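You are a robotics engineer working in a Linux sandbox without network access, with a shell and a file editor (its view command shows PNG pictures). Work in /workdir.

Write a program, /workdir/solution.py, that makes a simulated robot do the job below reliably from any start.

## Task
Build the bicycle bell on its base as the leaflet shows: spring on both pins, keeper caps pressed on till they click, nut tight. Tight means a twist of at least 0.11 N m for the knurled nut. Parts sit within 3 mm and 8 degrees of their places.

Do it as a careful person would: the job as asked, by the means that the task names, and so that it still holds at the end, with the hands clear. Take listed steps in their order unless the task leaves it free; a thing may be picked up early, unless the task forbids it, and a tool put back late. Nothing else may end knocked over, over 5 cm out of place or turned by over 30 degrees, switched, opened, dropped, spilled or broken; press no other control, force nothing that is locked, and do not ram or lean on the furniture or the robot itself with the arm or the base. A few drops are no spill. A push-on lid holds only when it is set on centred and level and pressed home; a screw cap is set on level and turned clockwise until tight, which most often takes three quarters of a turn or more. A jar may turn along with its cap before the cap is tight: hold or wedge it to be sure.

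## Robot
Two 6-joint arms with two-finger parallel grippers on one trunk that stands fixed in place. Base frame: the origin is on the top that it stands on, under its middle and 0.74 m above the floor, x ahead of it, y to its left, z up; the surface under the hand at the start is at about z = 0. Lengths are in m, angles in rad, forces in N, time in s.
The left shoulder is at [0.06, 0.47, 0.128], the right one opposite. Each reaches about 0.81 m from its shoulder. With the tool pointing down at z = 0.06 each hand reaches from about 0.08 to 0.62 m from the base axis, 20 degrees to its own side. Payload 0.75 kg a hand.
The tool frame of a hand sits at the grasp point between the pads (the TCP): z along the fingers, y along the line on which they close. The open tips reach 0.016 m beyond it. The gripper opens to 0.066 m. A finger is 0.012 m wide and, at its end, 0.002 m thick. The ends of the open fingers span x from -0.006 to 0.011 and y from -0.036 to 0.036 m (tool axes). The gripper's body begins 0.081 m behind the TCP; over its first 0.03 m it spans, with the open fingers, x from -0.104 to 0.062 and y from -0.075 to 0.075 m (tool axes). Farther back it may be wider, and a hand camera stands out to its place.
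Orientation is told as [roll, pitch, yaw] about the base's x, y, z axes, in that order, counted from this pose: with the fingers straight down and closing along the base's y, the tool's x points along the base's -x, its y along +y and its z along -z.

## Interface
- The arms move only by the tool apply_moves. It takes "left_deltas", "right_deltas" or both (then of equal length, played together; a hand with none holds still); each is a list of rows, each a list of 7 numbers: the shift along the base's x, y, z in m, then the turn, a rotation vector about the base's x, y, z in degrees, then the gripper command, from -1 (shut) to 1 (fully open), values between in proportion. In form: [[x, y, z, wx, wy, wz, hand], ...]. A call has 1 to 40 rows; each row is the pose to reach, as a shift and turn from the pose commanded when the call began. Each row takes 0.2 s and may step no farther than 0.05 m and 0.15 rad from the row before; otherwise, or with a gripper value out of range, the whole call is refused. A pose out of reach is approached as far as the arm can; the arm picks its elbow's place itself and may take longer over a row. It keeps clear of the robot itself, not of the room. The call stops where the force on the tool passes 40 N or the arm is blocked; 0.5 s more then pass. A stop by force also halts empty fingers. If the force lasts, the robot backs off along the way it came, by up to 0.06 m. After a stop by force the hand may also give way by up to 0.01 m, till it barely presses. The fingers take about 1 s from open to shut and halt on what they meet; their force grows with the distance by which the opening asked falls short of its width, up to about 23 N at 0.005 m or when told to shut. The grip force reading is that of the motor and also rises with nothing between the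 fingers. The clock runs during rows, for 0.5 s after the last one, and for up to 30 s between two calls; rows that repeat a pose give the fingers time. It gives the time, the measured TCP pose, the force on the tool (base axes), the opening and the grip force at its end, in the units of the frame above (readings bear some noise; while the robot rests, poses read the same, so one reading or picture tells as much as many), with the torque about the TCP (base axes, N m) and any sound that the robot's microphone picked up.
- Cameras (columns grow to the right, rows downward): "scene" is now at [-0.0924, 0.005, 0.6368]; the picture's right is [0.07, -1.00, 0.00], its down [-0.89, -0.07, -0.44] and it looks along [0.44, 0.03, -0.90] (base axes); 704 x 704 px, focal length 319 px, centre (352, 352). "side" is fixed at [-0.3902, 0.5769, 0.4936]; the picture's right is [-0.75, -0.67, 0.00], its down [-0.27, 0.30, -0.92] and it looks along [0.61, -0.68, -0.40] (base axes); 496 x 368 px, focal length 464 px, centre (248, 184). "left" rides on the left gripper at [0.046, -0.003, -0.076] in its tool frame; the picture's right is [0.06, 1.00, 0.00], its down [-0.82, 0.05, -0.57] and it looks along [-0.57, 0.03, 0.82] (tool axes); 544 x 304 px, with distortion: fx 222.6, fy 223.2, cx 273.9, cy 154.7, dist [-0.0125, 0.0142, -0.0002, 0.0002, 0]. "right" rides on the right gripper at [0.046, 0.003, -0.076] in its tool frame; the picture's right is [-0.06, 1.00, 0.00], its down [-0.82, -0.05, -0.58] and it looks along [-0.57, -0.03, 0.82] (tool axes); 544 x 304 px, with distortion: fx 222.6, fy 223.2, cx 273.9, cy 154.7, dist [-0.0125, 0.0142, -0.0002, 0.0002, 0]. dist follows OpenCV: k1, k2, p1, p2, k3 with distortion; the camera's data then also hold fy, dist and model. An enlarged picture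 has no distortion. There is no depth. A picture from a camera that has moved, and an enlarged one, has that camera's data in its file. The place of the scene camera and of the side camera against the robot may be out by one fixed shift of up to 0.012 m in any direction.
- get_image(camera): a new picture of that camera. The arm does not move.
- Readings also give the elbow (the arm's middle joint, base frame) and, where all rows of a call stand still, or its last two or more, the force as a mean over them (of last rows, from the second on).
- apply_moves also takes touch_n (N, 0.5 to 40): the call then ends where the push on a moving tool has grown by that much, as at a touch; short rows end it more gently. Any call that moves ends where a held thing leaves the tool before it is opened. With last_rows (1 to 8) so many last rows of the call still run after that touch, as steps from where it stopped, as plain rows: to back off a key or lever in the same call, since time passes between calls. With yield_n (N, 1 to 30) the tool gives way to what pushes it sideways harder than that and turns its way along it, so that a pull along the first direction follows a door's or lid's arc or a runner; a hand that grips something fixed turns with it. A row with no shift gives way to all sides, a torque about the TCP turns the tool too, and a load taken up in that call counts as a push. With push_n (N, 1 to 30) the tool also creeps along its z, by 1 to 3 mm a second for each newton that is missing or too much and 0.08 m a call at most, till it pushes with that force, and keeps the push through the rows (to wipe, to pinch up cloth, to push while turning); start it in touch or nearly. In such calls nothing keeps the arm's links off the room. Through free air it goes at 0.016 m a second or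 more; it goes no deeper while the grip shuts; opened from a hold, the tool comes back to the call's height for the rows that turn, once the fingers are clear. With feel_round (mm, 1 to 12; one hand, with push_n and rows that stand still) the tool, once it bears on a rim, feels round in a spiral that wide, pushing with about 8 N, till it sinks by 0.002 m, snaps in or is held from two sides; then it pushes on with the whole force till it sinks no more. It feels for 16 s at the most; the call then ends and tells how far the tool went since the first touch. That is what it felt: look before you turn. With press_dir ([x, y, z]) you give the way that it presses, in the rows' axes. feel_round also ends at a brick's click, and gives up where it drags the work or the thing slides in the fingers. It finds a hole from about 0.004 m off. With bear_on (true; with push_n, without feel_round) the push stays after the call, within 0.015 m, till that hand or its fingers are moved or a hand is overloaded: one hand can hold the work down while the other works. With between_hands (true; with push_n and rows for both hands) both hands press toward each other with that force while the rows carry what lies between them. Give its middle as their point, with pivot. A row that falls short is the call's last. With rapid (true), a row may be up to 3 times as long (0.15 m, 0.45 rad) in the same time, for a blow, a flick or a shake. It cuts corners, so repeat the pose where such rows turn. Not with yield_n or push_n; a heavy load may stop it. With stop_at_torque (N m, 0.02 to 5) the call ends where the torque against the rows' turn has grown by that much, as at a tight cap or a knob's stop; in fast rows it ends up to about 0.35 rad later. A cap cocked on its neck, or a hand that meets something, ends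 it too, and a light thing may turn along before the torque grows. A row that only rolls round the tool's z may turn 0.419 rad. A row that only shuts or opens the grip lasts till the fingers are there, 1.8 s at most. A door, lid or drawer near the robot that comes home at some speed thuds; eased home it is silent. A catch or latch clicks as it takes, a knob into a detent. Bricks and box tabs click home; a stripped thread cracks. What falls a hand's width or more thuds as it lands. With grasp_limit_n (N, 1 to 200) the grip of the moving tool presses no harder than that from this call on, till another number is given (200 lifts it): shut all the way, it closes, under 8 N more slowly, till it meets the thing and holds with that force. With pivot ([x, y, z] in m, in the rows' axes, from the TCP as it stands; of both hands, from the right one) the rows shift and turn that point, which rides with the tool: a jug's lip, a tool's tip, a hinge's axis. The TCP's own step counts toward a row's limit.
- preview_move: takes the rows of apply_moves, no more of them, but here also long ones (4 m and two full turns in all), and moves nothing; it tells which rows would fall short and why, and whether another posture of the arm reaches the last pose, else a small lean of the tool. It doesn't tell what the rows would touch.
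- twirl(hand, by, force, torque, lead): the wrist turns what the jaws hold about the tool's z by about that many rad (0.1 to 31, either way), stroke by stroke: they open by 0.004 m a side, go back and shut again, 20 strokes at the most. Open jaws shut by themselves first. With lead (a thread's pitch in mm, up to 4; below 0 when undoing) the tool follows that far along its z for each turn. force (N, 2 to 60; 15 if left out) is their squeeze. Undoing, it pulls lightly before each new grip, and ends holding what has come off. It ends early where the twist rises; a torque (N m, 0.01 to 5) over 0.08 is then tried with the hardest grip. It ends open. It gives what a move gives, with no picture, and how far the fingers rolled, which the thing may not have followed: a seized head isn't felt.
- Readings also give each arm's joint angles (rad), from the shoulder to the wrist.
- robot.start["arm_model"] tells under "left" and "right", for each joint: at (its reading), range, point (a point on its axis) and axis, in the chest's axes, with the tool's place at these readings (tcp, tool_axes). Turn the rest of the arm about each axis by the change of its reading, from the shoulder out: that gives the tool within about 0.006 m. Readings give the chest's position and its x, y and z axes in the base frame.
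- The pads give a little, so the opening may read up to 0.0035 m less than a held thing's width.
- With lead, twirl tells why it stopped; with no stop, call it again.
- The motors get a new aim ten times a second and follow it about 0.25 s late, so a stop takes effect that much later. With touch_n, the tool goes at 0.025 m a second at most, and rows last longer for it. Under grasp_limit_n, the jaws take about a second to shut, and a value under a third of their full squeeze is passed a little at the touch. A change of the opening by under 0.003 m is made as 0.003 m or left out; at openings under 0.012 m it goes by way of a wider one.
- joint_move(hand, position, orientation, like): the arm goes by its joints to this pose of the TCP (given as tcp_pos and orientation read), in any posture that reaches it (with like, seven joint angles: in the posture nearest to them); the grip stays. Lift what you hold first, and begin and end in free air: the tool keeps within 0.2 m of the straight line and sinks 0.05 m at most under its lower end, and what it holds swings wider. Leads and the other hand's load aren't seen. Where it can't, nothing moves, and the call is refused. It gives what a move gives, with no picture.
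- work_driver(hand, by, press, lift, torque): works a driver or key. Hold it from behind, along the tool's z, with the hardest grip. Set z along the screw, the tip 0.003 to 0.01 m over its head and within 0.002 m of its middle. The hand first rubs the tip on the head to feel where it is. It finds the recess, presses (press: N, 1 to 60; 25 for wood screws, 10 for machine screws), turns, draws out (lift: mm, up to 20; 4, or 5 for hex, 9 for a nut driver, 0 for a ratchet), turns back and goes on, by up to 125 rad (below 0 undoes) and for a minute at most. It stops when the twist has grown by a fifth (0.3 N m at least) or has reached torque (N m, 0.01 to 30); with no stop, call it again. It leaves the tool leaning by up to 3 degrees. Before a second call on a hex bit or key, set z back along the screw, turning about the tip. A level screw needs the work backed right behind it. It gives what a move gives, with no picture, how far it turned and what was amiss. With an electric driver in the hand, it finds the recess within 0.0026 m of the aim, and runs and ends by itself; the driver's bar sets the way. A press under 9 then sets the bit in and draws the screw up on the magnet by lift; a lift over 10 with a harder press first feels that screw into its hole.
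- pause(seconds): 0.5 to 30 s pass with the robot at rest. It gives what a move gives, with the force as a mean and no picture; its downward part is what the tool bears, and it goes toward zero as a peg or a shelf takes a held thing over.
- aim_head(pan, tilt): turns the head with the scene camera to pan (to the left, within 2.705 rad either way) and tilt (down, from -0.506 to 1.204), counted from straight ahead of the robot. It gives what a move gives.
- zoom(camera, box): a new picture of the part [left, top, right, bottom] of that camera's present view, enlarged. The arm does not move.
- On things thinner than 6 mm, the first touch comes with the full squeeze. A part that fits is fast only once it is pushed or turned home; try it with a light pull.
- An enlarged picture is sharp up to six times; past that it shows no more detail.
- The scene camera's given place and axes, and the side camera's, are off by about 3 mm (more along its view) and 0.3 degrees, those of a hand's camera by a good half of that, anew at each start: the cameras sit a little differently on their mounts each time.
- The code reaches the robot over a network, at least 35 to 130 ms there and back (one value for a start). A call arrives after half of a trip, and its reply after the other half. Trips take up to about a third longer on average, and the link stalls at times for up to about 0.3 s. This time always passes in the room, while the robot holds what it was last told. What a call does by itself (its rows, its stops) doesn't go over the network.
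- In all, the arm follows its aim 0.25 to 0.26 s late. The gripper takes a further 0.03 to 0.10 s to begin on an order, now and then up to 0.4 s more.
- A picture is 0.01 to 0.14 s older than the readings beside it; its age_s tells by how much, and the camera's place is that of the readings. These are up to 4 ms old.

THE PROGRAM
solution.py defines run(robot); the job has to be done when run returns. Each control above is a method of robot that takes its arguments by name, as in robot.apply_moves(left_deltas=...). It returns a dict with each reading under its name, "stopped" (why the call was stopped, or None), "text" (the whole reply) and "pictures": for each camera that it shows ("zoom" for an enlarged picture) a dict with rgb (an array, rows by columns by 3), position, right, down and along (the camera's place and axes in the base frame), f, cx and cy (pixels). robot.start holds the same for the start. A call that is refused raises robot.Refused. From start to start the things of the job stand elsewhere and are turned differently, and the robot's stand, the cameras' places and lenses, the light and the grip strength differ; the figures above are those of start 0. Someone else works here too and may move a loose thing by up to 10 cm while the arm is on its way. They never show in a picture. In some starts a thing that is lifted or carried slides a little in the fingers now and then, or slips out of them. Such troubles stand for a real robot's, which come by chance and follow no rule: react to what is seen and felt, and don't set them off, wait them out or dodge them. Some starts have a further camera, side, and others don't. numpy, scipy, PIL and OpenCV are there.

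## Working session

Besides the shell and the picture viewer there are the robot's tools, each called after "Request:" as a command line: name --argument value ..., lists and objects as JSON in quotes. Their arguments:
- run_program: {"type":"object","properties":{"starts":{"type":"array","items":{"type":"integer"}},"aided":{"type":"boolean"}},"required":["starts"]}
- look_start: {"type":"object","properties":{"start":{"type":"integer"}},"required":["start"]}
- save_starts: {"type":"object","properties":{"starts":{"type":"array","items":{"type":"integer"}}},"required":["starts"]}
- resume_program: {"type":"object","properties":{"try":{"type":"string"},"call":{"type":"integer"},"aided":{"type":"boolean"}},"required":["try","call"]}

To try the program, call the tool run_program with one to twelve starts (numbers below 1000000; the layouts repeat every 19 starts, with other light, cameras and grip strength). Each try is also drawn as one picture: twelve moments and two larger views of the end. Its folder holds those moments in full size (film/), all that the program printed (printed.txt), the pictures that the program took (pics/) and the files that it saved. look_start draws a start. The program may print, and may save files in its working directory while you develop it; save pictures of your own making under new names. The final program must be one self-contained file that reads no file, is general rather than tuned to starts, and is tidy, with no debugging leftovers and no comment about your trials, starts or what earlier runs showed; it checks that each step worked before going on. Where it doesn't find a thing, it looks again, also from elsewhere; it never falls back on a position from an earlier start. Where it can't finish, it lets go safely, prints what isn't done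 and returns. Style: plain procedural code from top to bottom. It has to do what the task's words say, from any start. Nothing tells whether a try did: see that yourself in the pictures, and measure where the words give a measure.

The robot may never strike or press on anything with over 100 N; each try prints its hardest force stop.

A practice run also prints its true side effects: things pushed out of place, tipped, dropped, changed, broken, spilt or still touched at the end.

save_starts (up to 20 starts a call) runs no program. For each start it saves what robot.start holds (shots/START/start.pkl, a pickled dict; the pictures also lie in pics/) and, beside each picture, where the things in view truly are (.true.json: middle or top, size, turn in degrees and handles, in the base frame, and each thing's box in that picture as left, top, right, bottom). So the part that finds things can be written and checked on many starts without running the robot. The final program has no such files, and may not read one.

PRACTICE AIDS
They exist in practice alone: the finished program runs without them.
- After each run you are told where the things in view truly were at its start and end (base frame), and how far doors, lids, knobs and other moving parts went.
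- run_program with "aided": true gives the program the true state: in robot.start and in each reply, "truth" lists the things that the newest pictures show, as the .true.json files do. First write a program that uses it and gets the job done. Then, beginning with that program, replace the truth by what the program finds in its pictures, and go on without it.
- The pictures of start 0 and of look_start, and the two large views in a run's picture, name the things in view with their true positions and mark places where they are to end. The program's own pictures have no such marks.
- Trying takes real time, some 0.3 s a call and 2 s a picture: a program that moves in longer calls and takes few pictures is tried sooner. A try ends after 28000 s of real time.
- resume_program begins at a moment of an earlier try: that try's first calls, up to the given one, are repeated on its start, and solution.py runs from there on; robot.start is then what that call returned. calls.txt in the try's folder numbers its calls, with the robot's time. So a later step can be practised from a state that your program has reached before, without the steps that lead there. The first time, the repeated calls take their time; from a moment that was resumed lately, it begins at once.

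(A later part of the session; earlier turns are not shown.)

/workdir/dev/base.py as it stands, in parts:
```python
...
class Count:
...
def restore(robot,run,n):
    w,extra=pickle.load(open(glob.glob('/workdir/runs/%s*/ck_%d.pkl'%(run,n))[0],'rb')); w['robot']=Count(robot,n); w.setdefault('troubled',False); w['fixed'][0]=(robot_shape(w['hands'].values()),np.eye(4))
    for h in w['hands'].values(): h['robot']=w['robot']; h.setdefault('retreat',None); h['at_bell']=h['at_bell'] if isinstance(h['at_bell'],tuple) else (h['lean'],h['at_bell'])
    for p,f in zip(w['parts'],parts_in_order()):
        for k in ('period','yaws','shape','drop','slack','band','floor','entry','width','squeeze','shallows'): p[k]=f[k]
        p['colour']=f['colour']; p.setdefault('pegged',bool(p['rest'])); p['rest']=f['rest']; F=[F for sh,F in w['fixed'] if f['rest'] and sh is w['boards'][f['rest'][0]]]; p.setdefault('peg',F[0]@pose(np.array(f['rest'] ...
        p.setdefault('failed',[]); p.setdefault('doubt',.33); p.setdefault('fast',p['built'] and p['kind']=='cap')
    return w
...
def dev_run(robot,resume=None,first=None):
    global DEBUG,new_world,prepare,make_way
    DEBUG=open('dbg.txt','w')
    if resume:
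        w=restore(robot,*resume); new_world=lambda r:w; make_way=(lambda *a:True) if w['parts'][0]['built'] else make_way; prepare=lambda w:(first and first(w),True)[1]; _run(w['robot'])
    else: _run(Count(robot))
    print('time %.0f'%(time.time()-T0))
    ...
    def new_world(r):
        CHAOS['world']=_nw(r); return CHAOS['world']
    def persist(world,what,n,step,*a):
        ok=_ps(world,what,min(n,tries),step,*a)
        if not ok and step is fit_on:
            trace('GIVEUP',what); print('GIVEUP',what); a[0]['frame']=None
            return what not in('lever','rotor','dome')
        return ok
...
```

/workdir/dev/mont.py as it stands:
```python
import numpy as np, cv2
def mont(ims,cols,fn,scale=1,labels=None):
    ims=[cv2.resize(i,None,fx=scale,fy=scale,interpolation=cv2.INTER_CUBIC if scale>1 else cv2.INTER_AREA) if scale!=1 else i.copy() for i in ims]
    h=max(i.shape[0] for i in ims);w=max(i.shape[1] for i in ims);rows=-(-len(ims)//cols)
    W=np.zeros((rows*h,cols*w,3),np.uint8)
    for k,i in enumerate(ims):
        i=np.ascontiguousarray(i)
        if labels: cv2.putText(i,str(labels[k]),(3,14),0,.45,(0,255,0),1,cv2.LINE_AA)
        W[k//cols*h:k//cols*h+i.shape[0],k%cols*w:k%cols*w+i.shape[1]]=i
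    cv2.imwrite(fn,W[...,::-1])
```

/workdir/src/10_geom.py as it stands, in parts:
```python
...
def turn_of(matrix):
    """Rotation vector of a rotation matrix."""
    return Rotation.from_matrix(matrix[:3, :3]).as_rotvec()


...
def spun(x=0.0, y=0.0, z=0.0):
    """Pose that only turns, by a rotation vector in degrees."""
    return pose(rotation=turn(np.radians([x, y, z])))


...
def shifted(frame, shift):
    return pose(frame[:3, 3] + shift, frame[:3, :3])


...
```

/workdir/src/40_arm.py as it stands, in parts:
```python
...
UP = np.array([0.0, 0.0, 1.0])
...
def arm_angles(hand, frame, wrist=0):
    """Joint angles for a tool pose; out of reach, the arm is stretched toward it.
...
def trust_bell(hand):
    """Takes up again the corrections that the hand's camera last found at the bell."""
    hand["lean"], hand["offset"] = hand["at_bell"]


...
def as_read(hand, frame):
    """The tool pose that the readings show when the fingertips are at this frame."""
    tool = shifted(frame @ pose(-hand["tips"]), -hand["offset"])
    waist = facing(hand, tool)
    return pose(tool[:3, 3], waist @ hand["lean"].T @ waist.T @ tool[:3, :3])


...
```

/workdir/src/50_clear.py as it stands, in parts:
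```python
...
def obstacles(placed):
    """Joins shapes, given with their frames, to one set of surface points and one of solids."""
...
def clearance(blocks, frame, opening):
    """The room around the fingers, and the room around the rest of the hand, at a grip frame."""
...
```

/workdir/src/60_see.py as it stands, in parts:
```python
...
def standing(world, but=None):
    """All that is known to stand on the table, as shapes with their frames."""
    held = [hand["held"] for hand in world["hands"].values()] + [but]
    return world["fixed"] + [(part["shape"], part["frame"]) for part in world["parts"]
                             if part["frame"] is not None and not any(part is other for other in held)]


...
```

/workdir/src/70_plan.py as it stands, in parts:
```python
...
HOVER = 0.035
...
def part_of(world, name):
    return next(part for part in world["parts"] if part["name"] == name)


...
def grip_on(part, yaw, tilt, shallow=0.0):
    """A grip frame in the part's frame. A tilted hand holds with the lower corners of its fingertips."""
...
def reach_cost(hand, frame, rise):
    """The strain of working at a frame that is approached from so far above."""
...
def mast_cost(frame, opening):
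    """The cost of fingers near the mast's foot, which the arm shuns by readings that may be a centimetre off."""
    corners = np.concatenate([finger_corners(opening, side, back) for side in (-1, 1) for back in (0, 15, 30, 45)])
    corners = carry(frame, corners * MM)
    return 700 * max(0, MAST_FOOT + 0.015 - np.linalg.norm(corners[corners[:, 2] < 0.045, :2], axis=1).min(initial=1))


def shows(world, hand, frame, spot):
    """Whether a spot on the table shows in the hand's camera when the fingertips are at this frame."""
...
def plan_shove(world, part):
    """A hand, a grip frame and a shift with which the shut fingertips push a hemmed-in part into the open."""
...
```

View /workdir/runs/034_start46/film.png

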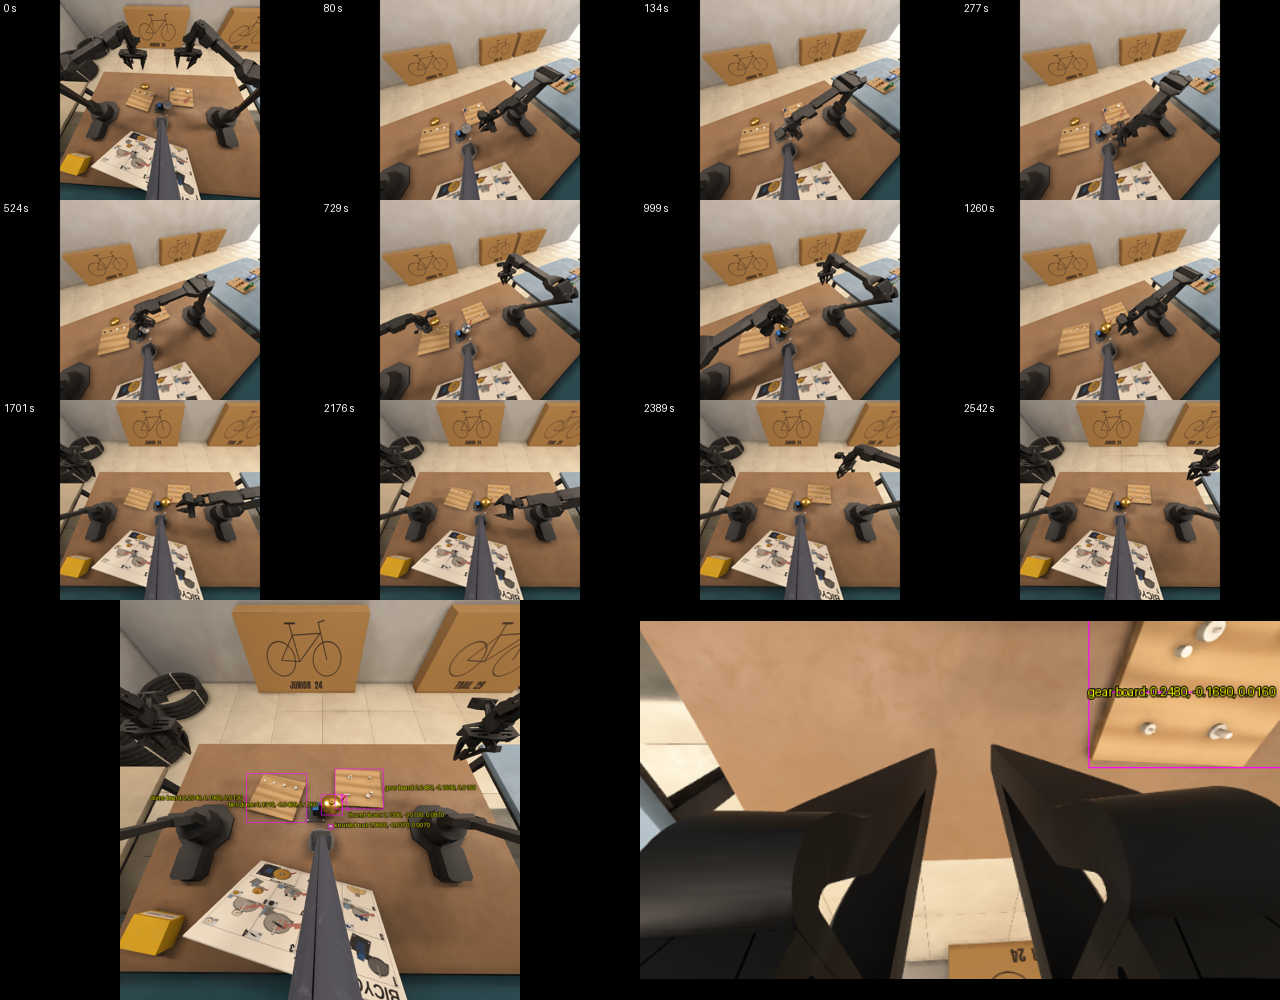

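```bash
cd /workdir; sed -n 28,110p runs/034_start46/calls.txt | cut -c1-150; ls runs/034_start46/pics | grep png | sed -n 1,70p | tr '\n' ' '; cat dev/plan.py dev/lg.sh; grep -h "TRUTH" runs/032_start5/dbg.txt | cut -c1-220 | head -8
```

```text
28 20.3 s zoom
29 20.4 s zoom
30 20.6 s zoom
31 22.7 s zoom
32 24.7 s zoom
33 27.0 s zoom
34 27.4 s zoom
35 27.9 s zoom
36 28.9 s zoom
37 29.9 s zoom
38 30.6 s zoom
39 32.2 s apply_moves
40 38.5 s apply_moves
41 38.5 s zoom
42 39.4 s zoom
43 39.8 s zoom
44 41.0 s apply_moves
45 47.2 s apply_moves
46 52.4 s apply_moves
47 52.5 s zoom
48 53.5 s zoom
49 53.9 s zoom
50 55.5 s apply_moves
51 59.9 s apply_moves
52 60.0 s zoom
53 60.8 s zoom
54 72.7 s apply_moves
55 80.2 s apply_moves
56 81.1 s joint_move
57 82.0 s joint_move
58 83.1 s joint_move
59 84.0 s joint_move
60 84.8 s joint_move
61 85.7 s joint_move
62 86.5 s joint_move
63 87.9 s apply_moves
64 88.0 s zoom
65 88.6 s zoom
66 89.7 s apply_moves
67 90.7 s apply_moves
68 91.7 s apply_moves
69 92.7 s apply_moves
70 92.8 s zoom
71 93.9 s apply_moves
72 94.9 s apply_moves
73 95.9 s apply_moves
74 96.9 s apply_moves
75 97.7 s apply_moves
76 98.5 s apply_moves
77 99.2 s apply_moves
78 99.3 s zoom
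79 100.4 s apply_moves
80 101.2 s apply_moves
81 102.2 s apply_moves
82 103.2 s apply_moves
83 104.2 s apply_moves
84 105.1 s apply_moves
85 106.1 s apply_moves
86 107.1 s apply_moves
87 108.1 s apply_moves
88 109.9 s apply_moves
89 114.0 s apply_moves
90 114.9 s joint_move
91 115.9 s joint_move
92 117.2 s joint_move
93 118.2 s joint_move
94 119.1 s joint_move
95 122.2 s apply_moves
96 122.3 s zoom
97 123.0 s zoom
98 134.4 s apply_moves
99 139.6 s apply_moves
100 140.5 s joint_move
101 141.4 s joint_move
102 142.6 s joint_move
103 143.5 s joint_move
104 144.4 s joint_move
105 145.3 s joint_move
106 146.7 s apply_moves
107 146.8 s zoom
108 147.4 s zoom
109 148.6 s apply_moves
110 149.6 s apply_moves
000_left.png 000_right.png 000_scene.png 000_side.png 005_scene.png 006_zoom.png 007_zoom.png 008_zoom.png 009_zoom.png 010_zoom.png 011_zoom.png 013_scene.png 014_zoom.png 015_zoom.png 017_scene.png 018_zoom.png 019_zoom.png 020_zoom.png 021_zoom.png 022_zoom.png 023_zoom.png 024_zoom.png 025_zoom.png 026_zoom.png 027_zoom.png 028_zoom.png 029_zoom.png 030_zoom.png 031_zoom.png 032_zoom.png 034_zoom.png 035_zoom.png 036_zoom.png 037_zoom.png 039_zoom.png 040_zoom.png 041_zoom.png 045_zoom.png 046_zoom.png 047_zoom.png 053_zoom.png 054_zoom.png 055_zoom.png 059_zoom.png 060_zoom.png 074_zoom.png 075_zoom.png 081_zoom.png 090_zoom.png 1007_zoom.png 1012_zoom.png 1029_zoom.png 1036_zoom.png 1037_zoom.png 1043_zoom.png 1044_zoom.png 1057_zoom.png 1058_zoom.png 1064_zoom.png 1080_zoom.png 1081_zoom.png 1093_zoom.png 1094_zoom.png 1100_zoom.png 1108_zoom.png 1126_zoom.png 1127_zoom.png 112_zoom.png 1139_zoom.png 113_zoom.png exec(open('/workdir/dev/base.py').read())
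from fake import Fake
def offline(n):
    r=Fake(n); H={k:new_hand(r,k) for k in('left','right')}; D=pickle.load(open(f'/workdir/dev/w{n}.pkl','rb')); st=pickle.load(open(f'/workdir/shots/{n}/start.pkl','rb'))
    w=dict(robot=r,hands=H,lenses={k:lens_of(st['pictures'][k],new_hand(type('R',(),dict(start=st)),k)['read']) for k in H},fixed=[(robot_shape(H.values()),np.eye(4))],parts=parts_in_order(),stand=stand_shape(),post=post_shape(),bell=D['S'])
    w['fixed']+=[(w['stand'],D['S']),(gear_board_shape(),D['B'][0]),(dome_board_shape(),D['B'][1])]+([(leaflet_shape(),D['L'])] if D['L'] is not None else [])
    T={t['name'].split()[-1]:t for t in r.truth}
    for p,F in zip(w['parts'],D['P']):
        t=T.get(p['kind'])
        if F is None or (p['kind']=='nut' and t['tilt']==0): F=pose([*(t['centre'][:2]+D['B'][0][:2,3]-[u for u in r.truth if u['name']=='gear board'][0]['centre'][:2]),t['foot_top_z'][0]])@spun(z=t['yaw'])
        if not p['rest']: F[2,3]+=t['centre'][2]-carry(F,p['middle'])[2]
        p['frame']=F
    return w
def desc(p,pl):
    G=pl['grip']; return '%s%s%.0f%s'%(p['kind'][:2],pl['hand']['name'][0].upper(),np.degrees(math.atan2(G[2,0],-G[2,2])),('r%.0f'%np.degrees(math.asin(G[2,1])) if abs(G[2,1])>.01 else '')+('s' if pl['back'][2]<.999 else ''))
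if __name__=='__main__':
  for n in eval(sys.argv[1]):
    w=offline(n); t0=time.time(); s='%d:'%n
    for p in w['parts']:
        on=len(sys.argv)<3 or p['kind'] in sys.argv[2]
        for k in range(4 if on else 0):
            c,pl=plan_direct(w,p)
            if pl: s+=' %s(%.1f)'%(desc(p,pl),c); break
            c,pl=plan_relay(w,p)
            if not pl: s+=' %s-FAIL'%p['kind']; break
            B=obstacles(standing(w,p)); F0=F=plan_place(B,free_spots(w,B,p),pl['hand'],p,pl['grip'])[1]
            s+=' [%s(%.1f)>%s]'%(desc(p,pl),c,np.round(F[:3,3]*100).astype(int))
            z=F[:3,2]; z2=UP if z[2]>.7 else unit(z*[1,1,0]); F=pose(F[:3,3],turn(unit(np.cross(z,z2))*math.acos(min(1,z@z2)))@F[:3,:3]); F[2,3]+=carry(F0,p['corners'])[:,2].min()-carry(F,p['corners'])[:,2].min(); p['frame']=F; p['pegged']=False
        p['frame']=seat_of(w,p); p['built']=True
        if on and p['kind']=='cap':
            pl=plan_press(w,p); s+=' P%s'%(pl[0]['name'][0]+'%.0f'%(180-lean_of(pl[1])) if pl else '-FAIL')
        if on and p['name'] in('lever','second cap'):
            pl=plan_turning(w,p['host'] or p); s+=' T%s'%(desc(p,pl)[2:] if pl else '-FAIL')
        if on and p['kind']=='nut':
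            h,f=plan_screwing(w,p); s+=' S%s%.1f'%(h['name'][0],reach_cost(h,shifted(f,-HOVER*UP),HOVER))
    print(s,'%.0fs'%(time.time()-t0),flush=True)
#!/bin/bash
# lg.sh RUN FROMPATTERN [TOPATTERN] : compact log
awk -v a="$2" -v b="${3:-ZZZZ}" '$0~a{f=1} f&&$0~b&&!($0~a){exit} f' /workdir/runs/$1/dbg.txt | grep -v "${4:-   sink\|   rise}" | tr -s ' ' | sed 's/\[ /[/g; s/ \]/]/g' | paste -sd' ' | sed 's/####/\n####/g; s/ part / /g; s/  */ /g; s/\[v\([0-9]*\) [a-z]*\]/v\1/g'
  TRUTH bell yaw -90.3 lever [0.21, 0.07] z[0.078, 0.095] y-88 t0
  TRUTH bell yaw -90.3 lever [0.212, 0.071] z[0.078, 0.095] y-96 t0; spring [0.201, 0.04] z[0.078, 0.084] y87 t0
  TRUTH bell yaw -90.3 lever [0.212, 0.071] z[0.078, 0.095] y-96 t0; spring [0.201, 0.04] z[0.078, 0.084] y87 t0; gear [0.241, 0.04] z[0.078, 0.087] y-16 t0
  TRUTH bell yaw -90.3 lever [0.212, 0.071] z[0.078, 0.095] y-96 t0; spring [0.201, 0.04] z[0.078, 0.084] y87 t0; gear [0.241, 0.04] z[0.078, 0.087] y-16 t0; rotor [0.22, 0.04] z[0.078, 0.104] y91 t0
  TRUTH bell yaw -90.3 lever [0.212, 0.071] z[0.078, 0.095] y-96 t0; spring [0.201, 0.04] z[0.078, 0.084] y87 t0; gear [0.241, 0.04] z[0.078, 0.087] y-16 t0; rotor [0.22, 0.04] z[0.077, 0.105] y92 t2; ring [0.219, 0.061]
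  TRUTH bell yaw -90.3 lever [0.212, 0.071] z[0.078, 0.095] y-96 t0; spring [0.201, 0.04] z[0.078, 0.084] y87 t0; gear [0.241, 0.04] z[0.078, 0.087] y-16 t0; rotor [0.22, 0.04] z[0.078, 0.104] y92 t0; ring [0.219, 0.06] 
  TRUTH bell yaw -90.3 lever [0.212, 0.071] z[0.078, 0.095] y-96 t0; spring [0.201, 0.04] z[0.078, 0.084] y87 t0; gear [0.241, 0.04] z[0.078, 0.087] y-16 t0; rotor [0.22, 0.04] z[0.078, 0.104] y91 t0; ring [0.219, 0.06] 
  TRUTH bell yaw -90.3 lever [0.212, 0.071] z[0.078, 0.095] y-96 t0; spring [0.201, 0.04] z[0.078, 0.084] y87 t0; gear [0.241, 0.04] z[0.078, 0.087] y-16 t0; rotor [0.22, 0.04] z[0.078, 0.104] y92 t0; ring [0.219, 0.06] 
```

```bash
cd /workdir; cat > solution.py <<'E'
exec(open('/workdir/dev/base.py').read())
def _run(robot):
    world = new_world(robot)
    persist(world, "survey", 3, prepare)
    persist(world, "nut", 3, make_way, part_of(world, "nut"))
def run(robot): dev_run(robot)
E
```

```text
(no output)
```

Request:
run_program --starts '[46,8]' --aided true

```text
start 46: the program ran to its end; ended at 255 s after 178 calls; force stops 0; side effects: none; picture: runs/035_start46/film.png
truly, at the start (base frame, m): thumb lever middle [0.206, -0.214, 0.032], turned 86.0 degrees; return spring middle [0.205, -0.117, 0.025], turned 86.0 degrees; step gear middle [0.293, -0.227, 0.027], turned 86.0 degrees; bell rotor middle [0.312, -0.09, 0.027], turned 136.0 degrees; striker ring middle [0.239, 0.114, 0.025], turned 75.0 degrees; striker ring middle [0.253, 0.167, 0.025], turned 75.0 degrees; bell dome middle [0.343, 0.182, 0.018], turned -159.0 degrees; keeper cap middle [0.266, 0.215, 0.024], turned 75.0 degrees; keeper cap middle [0.278, 0.259, 0.024], turned 75.0 degrees; knurled nut middle [0.066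, -0.037, 0.007], turned -174.0 degrees; gear board middle [0.247, -0.169, 0.016], turned 86.0 degrees; dome board middle [0.204, 0.196, 0.013], turned 75.0 degrees
truly, at the end (base frame, m): thumb lever middle [0.206, -0.214, 0.032], turned 86.0 degrees; return spring middle [0.205, -0.117, 0.025], turned 86.0 degrees; step gear middle [0.293, -0.227, 0.027], turned 86.0 degrees; bell rotor middle [0.312, -0.09, 0.027], turned 136.0 degrees; striker ring middle [0.239, 0.114, 0.025], turned 75.0 degrees; striker ring middle [0.253, 0.167, 0.025], turned 75.0 degrees; bell dome middle [0.343, 0.182, 0.018], turned -159.0 degrees; keeper cap middle [0.266, 0.215, 0.024], turned 75.0 degrees; keeper cap middle [0.278, 0.259, 0.024], turned 75.0 degrees; knurled nut middle [0.066, -0.037, 0.007], turned -174.0 degrees; gear board middle [0.247, -0.169, 0.016], turned 86.0 degrees; dome board middle [0.204, 0.196, 0.013], turned 75.0 degrees; leaflet middle [-0.209, 0.045, 0.133], turned 76.0 degrees
Trouble with the nut: the fingers did not get down to it
Trouble with the nut: the fingers did not get down to it
Trouble with the nut: the fingers did not get down to it
time 235

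start 8: the program ran to its end; ended at 208 s after 153 calls; force stops 0; side effects: none; picture: runs/035_start8/film.png
truly, at the start (base frame, m): thumb lever middle [0.206, -0.214, 0.032], turned 86.0 degrees; return spring middle [0.205, -0.117, 0.025], turned 86.0 degrees; step gear middle [0.293, -0.227, 0.027], turned 86.0 degrees; bell rotor middle [0.312, -0.09, 0.027], turned 136.0 degrees; striker ring middle [0.239, 0.114, 0.025], turned 75.0 degrees; striker ring middle [0.253, 0.167, 0.025], turned 75.0 degrees; bell dome middle [0.343, 0.182, 0.018], turned -159.0 degrees; keeper cap middle [0.266, 0.215, 0.024], turned 75.0 degrees; keeper cap middle [0.278, 0.259, 0.024], turned 75.0 degrees; knurled nut middle [0.066, -0.037, 0.007], turned -174.0 degrees; gear board middle [0.247, -0.169, 0.016], turned 86.0 degrees; dome board middle [0.204, 0.196, 0.013], turned 75.0 degrees
truly, at the end (base frame, m): thumb lever middle [0.206, -0.214, 0.032], turned 86.0 degrees; return spring middle [0.205, -0.117, 0.025], turned 86.0 degrees; step gear middle [0.293, -0.227, 0.027], turned 86.0 degrees; bell rotor middle [0.312, -0.09, 0.027], turned 136.0 degrees; striker ring middle [0.239, 0.114, 0.025], turned 75.0 degrees; striker ring middle [0.253, 0.167, 0.025], turned 75.0 degrees; bell dome middle [0.343, 0.182, 0.018], turned -159.0 degrees; keeper cap middle [0.266, 0.215, 0.024], turned 75.0 degrees; keeper cap middle [0.278, 0.259, 0.024], turned 75.0 degrees; knurled nut middle [0.066, -0.037, 0.007], turned -174.0 degrees; gear board middle [0.247, -0.169, 0.016], turned 86.0 degrees; dome board middle [0.204, 0.196, 0.013], turned 75.0 degrees; leaflet middle [-0.209, 0.045, 0.133], turned 76.0 degrees
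Trouble with the nut: the fingers did not get down to it
Trouble with the nut: the fingers did not get down to it
Trouble with the nut: the fingers did not get down to it
time 190
```

```bash
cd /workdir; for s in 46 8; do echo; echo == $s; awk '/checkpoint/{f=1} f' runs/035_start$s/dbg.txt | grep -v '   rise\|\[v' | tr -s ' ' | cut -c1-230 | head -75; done
```

```text
== 46
#### checkpoint 49 way t=74
 travel right 4 [ 41. 61. 111.] [ 41. 111.]
 travel left 4 [106. 43. 20.] [106. 20.]
 around 0.49 2213 [-0.73 -0.05 -0.28 -0.23 -0.69 0.34]
 identify nut left [ 67. -40. 7.] 0 0.9 | true [ 66. -37. 7.] 0
== relay nut right -54.0
 travel left 5 [ 22. 30. 106. 106.] [ 22. 106.]
 travel right 4 [108. 28. 28.] [108. 28.]
 around 0.48 944 [-7.93 -1.84 -2.43 1.08 3.82 5.18]
 part nut 0.58 [-0.05 3.21 -0.17 0.42 -0.4 -0.01]
 sink 11.1 [ 15.97 -0.5 -12.26] [-0.32 0.27 0.16] F6
 sink 7.0 [10.16 1.34 -7.35] [-0.26 -0.33 -0.51] F7
 sink 5.0 [ 6.03 -0.41 -4.21] [-0.03 0.14 0.14] F5
 sink 5.0 [ 1.75 0.02 -1.68] [0.08 0.28 0.04] F5
 sink 2.4 [ 0.54 0.36 -0.28] [ 0.08 0.15 -0.03] F6
 part nut 0.5 [-1.34 -3.16 -1.55 -0.65 0.03 0.26]
 sink 16.5 [ 25.97 0.71 -18.01] [-0.16 -0.06 0.36] F6
 sink 11.1 [ 16.08 -0.22 -11.71] [-0.16 0.02 -0.06] F5
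 sink 7.0 [ 9.68 0.06 -7.31] [-0.16 0.02 -0.12] F6
 sink 4.2 [ 7.17 0.53 -5.21] [-0.16 0.02 -0.06] F7
 sink 3.1 [ 4.07 0.27 -2.91] [-0.16 -0.05 -0.04] F6
 sink 3.0 [ 1.98 0.03 -1.41] [-0.16 -0.05 -0.04] F6
 sink 2.4 [ 0.08 -0.1 -0.01] [-0.16 -0.05 -0.04] F6
 part nut 0.55 [-2.7 0.45 0.13 -0.33 0.14 0.17]
 sink 4.3 [ 7.16 2.19 -5.83] [-0.37 -0.09 0.18] F6
 REPLY None right hand out of reach, approached as far as the arm can: row 1 (row 1: the arm would meet the robot's body; short by 0.003 m and 0.0 rad)
MISHAP nut the fingers did not get down to it
#### checkpoint 89 way t=130
 travel right 5 [19. 21. 26. -2.] [19. -2.]
 around 0.51 1183 [-1.69 -0.61 -0.35 -0.04 0.56 1.94]
 identify nut right [ 67. -40. 7.] 0 1.04 | true [ 66. -37. 7.] 0
== relay nut right -54.0
 travel right 5 [ 6. 37. 33. 28.] [ 6. 28.]
 around 0.47 996 [-13.23 0.78 -1.36 0.52 2.53 1.7 ]
 part nut 0.55 [ 1.46 0.14 0.04 0.61 -0.05 -0.13]
 sink 12.8 [ 19.22 1.05 -13.95] [0.01 0.46 0.35] F3
 sink 8.3 [16.6 -0.96 -6.42] [ 0.19 -0.14 -0.32] F7
 sink 6.0 [ 9.06 1.52 -4.91] [0.25 0. 0.1 ] F6
 sink 5.0 [ 4.47 0.48 -3.82] [ 0.2 -0.08 0.35] F7
 sink 5.9 [0.47 0.09 0.48] [ 0.2 -0.08 0.29] F6
 part nut 0.5 [-3.8 -0.75 -0.53 -0.28 0.37 -0.05]
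 sink 16.7 [ 24.78 0.53 -18.18] [-0.07 0.28 0.24] F6
 sink 10.8 [ 16.3 -0.63 -11.59] [ 0.38 0.2 -0.31] F6
 sink 7.0 [ 9.91 0.33 -7.26] [ 0.05 -0.29 0.02] F7
 sink 4.3 [ 7.61 0.73 -4.86] [ 0.05 -0.26 0.18] F6
 sink 3.2 [ 4.49 0.4 -3.98] [-0.06 -0.23 0.23] F7
 sink 3.0 [ 2.12 0.04 -1.76] [ 0.05 -0.26 0.18] F6
 sink 2.7 [ 1.32 -0. -1.56] [ 0.05 -0.33 0.09] F7
 sink 2.0 [ 1.02 -0.07 -1.36] [ 0.05 -0.26 0.18] F5
 sink 1.6 [ 0.62 -0.08 -1.36] [ 0.05 -0.26 0.18] F5
 sink 1.3 [ 0.29 -0.07 -1.58] [-0.06 -0.23 0.23] F5
 part nut 0.53 [-1.51 0.02 -0.62 -0.2 0.07 0.29]
 REPLY None right hand out of reach, approached as far as the arm can: row 1 (row 1: the arm would meet the robot's body; short by 0.005 m and 0.0 rad)
MISHAP nut the fingers did not get down to it
#### checkpoint 141 way t=187
 travel right 5 [17. 28. 26. -2.] [17. -2.]
 around 0.48 854 [-1.41 1.57 0.45 -0.06 0.99 0.85]
 identify nut right [ 68. -41. 7.] 0 0.83 | true [ 66. -37. 7.] 0
== relay nut right -54.0
 travel right 5 [-1. 45. 35. 26.] [-1. 29.]
 around 0.49 1028 [-10.13 -0.97 -2.56 0.7 2.27 3.05]
 part nut 0.55 [-0.03 1.08 0.22 0.55 -0.06 0.13]
 sink 12.2 [ 20.39 -1.68 -12.47] [ 0.14 -0.16 -0.43] F5
 sink 8.3 [14.36 2. -5.83] [ 0.37 -0.22 0.16] F7
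 sink 5.3 [ 7.54 0.42 -5.77] [ 0.13 0.25 -0.04] F5
 sink 5.0 [ 4.62 0.14 -2.4 ] [ 0.02 0.15 -0.01] F6
 sink 5.1 [ 0.44 0.28 -0.27] [0.14 0.15 0.11] F6
 part nut 0.5 [-2.35 -1.48 -1.1 -0.33 0.21 0.11]
 sink 16.8 [ 25.5 -0.65 -18.26] [ 0.04 0.13 -0.23] F6
 sink 11.0 [ 16.85 0.15 -11.59] [-0.13 -0.05 -0.23] F6
 sink 7.2 [10.83 0.12 -8.2 ] [-0.18 -0.12 -0.2 ] F7
 sink 4.8 [ 7.16 -0.05 -4.78] [-0.06 -0.19 -0.13] F6
 sink 3.0 [ 4.05 0.37 -2.98] [-0.07 -0.18 -0.24] F6
 sink 3.0 [ 1.45 0.65 -1.28] [-0.07 -0.18 -0.13] F6
 sink 1.9 [-0.05 0.34 -0.08] [-0.06 -0.19 -0.01] F6

== 8
#### checkpoint 36 way t=53
 travel right 4 [40. 27. 17.] [40. 17.]
 around 0.42 1553 [ 0.41 -0.55 1.27 0.11 0.32 1.06]
 identify nut right [ 70. -36. 7.] 0 0.98 | true [ 66. -37. 7.] 0
== relay nut right -54.0
 travel right 5 [14. 51. 34. 28.] [14. 29.]
 around 0.49 959 [-12.73 0.64 -2.65 0.5 3.27 3.26]
 part nut 0.54 [ 0.28 0.66 0.09 0.85 -0.17 0.1 ]
 sink 10.8 [ 18.67 0.76 -10.54] [-0.11 0.06 -0.18] F5
 sink 7.5 [11.58 0.26 -7.54] [-0.1 -0.04 -0.27] F5
 sink 5.0 [ 7.02 -0.05 -4.42] [ 0.01 -0.04 -0.27] F6
 sink 5.0 [ 2.51 -0.06 -2.22] [ 0.01 0.03 -0.35] F6
 sink 3.3 [-0.11 -0.12 0.06] [-0.11 0.02 -0.35] F7
 part nut 0.47 [-1.83 -1.78 -1.12 -0.58 -0.01 0.08]
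 sink 16.5 [ 25.15 -0.04 -17.78] [-0.04 -0.05 0.26] F6
 sink 10.8 [ 16.44 0.07 -12.08] [-0.05 0.09 0.1 ] F7
 sink 7.1 [10.63 0.53 -7.38] [-0.05 0.02 0.13] F6
 sink 4.5 [ 7.23 0.67 -5.28] [-0.05 -0.05 0.26] F6
 sink 3.1 [ 4.65 0.23 -2.56] [ 0.01 -0.05 0.32] F7
 sink 3.0 [ 1.45 -0.14 -1.18] [-0.04 -0.05 0.32] F5
 sink 1.9 [ 0.12 -0.27 -1.1 ] [-0.16 -0.05 0.32] F6
 part nut 0.54 [-1.91 -0.04 -0.08 -0.32 0.12 0.28]
 REPLY None right hand out of reach, approached as far as the arm can: row 1 (row 1: the arm would meet the robot's body; short by 0.003 m and 0.0 rad)
MISHAP nut the fingers did not get down to it
#### checkpoint 74 way t=96
 travel right 5 [20. 24. 41. -1.] [20. -1.]
 around 0.52 865 [-0.5 2.25 -0.24 -0.25 0.5 1.28]
 identify nut right [ 69. -36. 7.] 0 0.77 | true [ 66. -37. 7.] 0
== relay nut right -54.0
 travel right 5 [ 7. 35. 37. 28.] [ 7. 28.]
 around 0.47 965 [-10.44 -1.39 0.11 0.32 2.55 2.81]
 part nut 0.54 [ 1.56 1.67 -0.1 1.03 0.05 0.19]
 sink 12.7 [ 17.06 0.62 -16.32] [-0.49 0.56 0.26] F2
 sink 8.2 [16.6 -0.43 -3.41] [ 0.49 0.06 -0.35] F6
 sink 5.4 [ 9.48 0.81 -5.39] [ 0.1 -0.16 -0.16] F5
 sink 5.0 [ 5.8 -0.02 -2.99] [ 0.1 -0.17 0.07] F6
 sink 6.4 [0.22 0.2 0.54] [ 0.21 -0.12 -0.29] F7
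 part nut 0.49 [-2.88 -1.65 -1.92 -0.35 0.36 0.28]
 sink 16.7 [ 25.14 0.47 -18.42] [-0.12 0.15 0.24] F6
 sink 10.9 [ 16.25 -0.14 -11.72] [-0.12 0.09 0.15] F6
 sink 7.0 [10.25 -0.05 -7.22] [-0.12 0.09 0.15] F5
 sink 4.4 [ 6.75 0.18 -5.12] [-0.12 0.09 0.15] F6
 sink 3.0 [ 4.23 0.73 -2.82] [-0.12 0.09 0.15] F5
 sink 3.0 [ 1.74 0.31 -1.22] [-0.12 0.16 0.18] F6
 sink 2.1 [ 0.65 -0.13 -0.22] [-0.12 0.12 0.14] F6
 part nut 0.55 [-1.89 -0.2 -0.48 -0.31 0.13 0.43]
 REPLY None right hand out of reach, approached as far as the arm can: row 1 (row 1: the arm would meet the robot's body; short by 0.004 m and 0.0 rad)
MISHAP nut the fingers did not get down to it
#### checkpoint 117 way t=145
 travel right 5 [18. 31. 42. -1.] [18. -1.]
 around 0.51 869 [-0.3 2.02 -0.2 -0.26 0.51 1.28]
 identify nut right [ 69. -36. 7.] 0 0.81 | true [ 66. -37. 7.] 0
== relay nut right -54.0
 travel right 5 [ 8. 36. 36. 28.] [ 8. 29.]
 around 0.45 970 [-10.47 -1.57 0.19 0.32 2.57 2.91]
 part nut 0.52 [ 1.29 2.32 -0.49 1.08 0.1 0.17]
 sink 13.0 [ 18.47 0.67 -14.36] [-0.26 0.25 0.23] F2
 sink 8.2 [18.18 0.19 -4.26] [0.66 0.05 0.11] F7
 sink 6.0 [ 9.28 -0.5 -6.37] [0.15 0.13 0.03] F6
 sink 5.0 [ 5.64 0.73 -2.39] [0.54 0.15 0.02] F6
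 sink 6.0 [-0.35 -0.56 -0.2 ] [ 0.02 0.14 -0.25] F5
 part nut 0.48 [-2.86 -1.75 -1.15 -0.3 0.19 0.29]
 sink 16.5 [ 25.85 1.09 -17.46] [ 0.25 -0.17 0.01] F5
 sink 10.9 [ 16.67 0.61 -10.85] [ 0.31 -0.17 0. ] F6
 sink 7.0 [10.27 0.28 -7.86] [ 0.25 -0.14 -0.06] F6
 sink 4.5 [ 6.77 0.18 -5.36] [ 0.25 -0.21 -0.16] F6
 sink 3.0 [ 4.8 0.07 -3.12] [-0.03 -0.15 -0.06] F5
 sink 3.0 [ 2.2 0.02 -1.62] [-0.03 -0.15 -0.06] F6
 sink 2.7 [-0.32 -0.03 -0.34] [-0.15 -0.15 -0.05] F6
 part nut 0.54 [-1.65 -0.19 -0.95 -0.39 0.17 0.02]
 REPLY None right hand out of reach, approached as far as the arm can: row 1 (row 1: the arm would meet the robot's body; short by 0.004 m and 0.0 rad)
MISHAP nut the fingers did not get down to it
```

```bash
cd /workdir; cat > /tmp/a.py <<'E'
exec(open('/workdir/dev/base.py').read())
class R: start={}; Refused=Exception
for run,n in (('035_start46',89),('035_start8',74)):
    w=restore(R(),run,n); print({k:(np.round(h['offset']*1e3),np.round(h['at_bell'][1]*1e3),np.round(np.degrees(turn_of(h['lean'])),1)) for k,h in w['hands'].items()})
nut=part_of(w,'nut'); print(nut['frame'][:3,3], w['bell'][:3,3],[ (n,np.round(F[:3,:3].T,2)) for n,F in nut['failed']])
for h in w['hands'].values(): trust_bell(h)
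B=obstacles(standing(w)); 
for hand in w['hands'].values():
  for tilt in range(-84,85,6):
    s=''
    for yaw in range(0,360,10):
        F=nut['frame']@spun(z=yaw)@grip_on(nut,0,tilt)
        c=reach_cost(hand,F,HOVER); t=min(clearance(B,shifted(F,-d*F[:3,2]),.021)[0] for d in (0.003,.02,.04)); b=min(clearance(B,shifted(F,-d*F[:3,2]),.021)[1] for d in (0,.02,.04))
        if t>1e-3 and b>2e-3:
            a=arm_angles(hand,as_read(hand,F)); s+=' %d(c%.1f b%.0f m%.1f%s w%.2f)'%(yaw,c,b*1e3,mast_cost(F,.021),'' if shows(w,hand,shifted(F,-.01*F[:3,2]),F[:3,3]+.006*UP) else ' blind',a[4])
    if s: print(hand['name'],tilt,s)
t0=time.time(); p=plan_shove(w,nut); print(p and (p[0]['name'],p[1],p[2]),time.time()-t0)
E
python /tmp/a.py
```

```text
{'left': (array([-1., -6., -2.]), array([-1., -6., -2.]), array([-0.1, -0.6, -2.7])), 'right': (array([16., -5.,  6.]), array([-5., -5.,  3.]), array([ 0.7, -0.6, -5.1]))}
{'left': (array([ 1., -1.,  1.]), array([ 1., -1.,  1.]), array([ 0.8, -0.4, -2.6])), 'right': (array([18., -1.,  6.]), array([-4.,  0.,  3.]), array([ 0.8, -1. , -4. ]))}
[ 0.07  -0.036  0.   ] [ 0.133 -0.039  0.078] [('right', array([[-0.  , -0.59, -0.81],
       [-1.  ,  0.  ,  0.  ],
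       [ 0.  ,  0.81, -0.59]]))]
left -54  70(cinf b7 m7.8 w2.49) 80(cinf b7 m5.2 w2.52) 90(cinf b7 m3.0 w2.53)
left -48  70(cinf b17 m8.7 w2.42) 80(cinf b10 m6.5 w2.44)
left -42  70(cinf b14 m9.4 w2.34)
left 36  250(cinf b10 m9.3 w2.26)
left 42  250(cinf b6 m8.6 w2.33) 260(cinf b6 m6.4 w2.36)
right -54  70(c2.7 b7 m7.8 w-0.59) 80(c2.8 b7 m5.2 w-0.51) 90(c2.7 b7 m3.0 w-0.45)
right -48  70(c3.0 b17 m8.7 w-0.46) 80(c6.2 b10 m6.5 w-0.34)
right -42  70(c6.3 b14 m9.4 w-0.38)
right 36  250(c4.2 b10 m9.3 w0.36)
right 42  250(c6.3 b6 m8.6 w-0.39) 260(cinf b6 m6.4 w-0.24)
None 4.038424253463745
```

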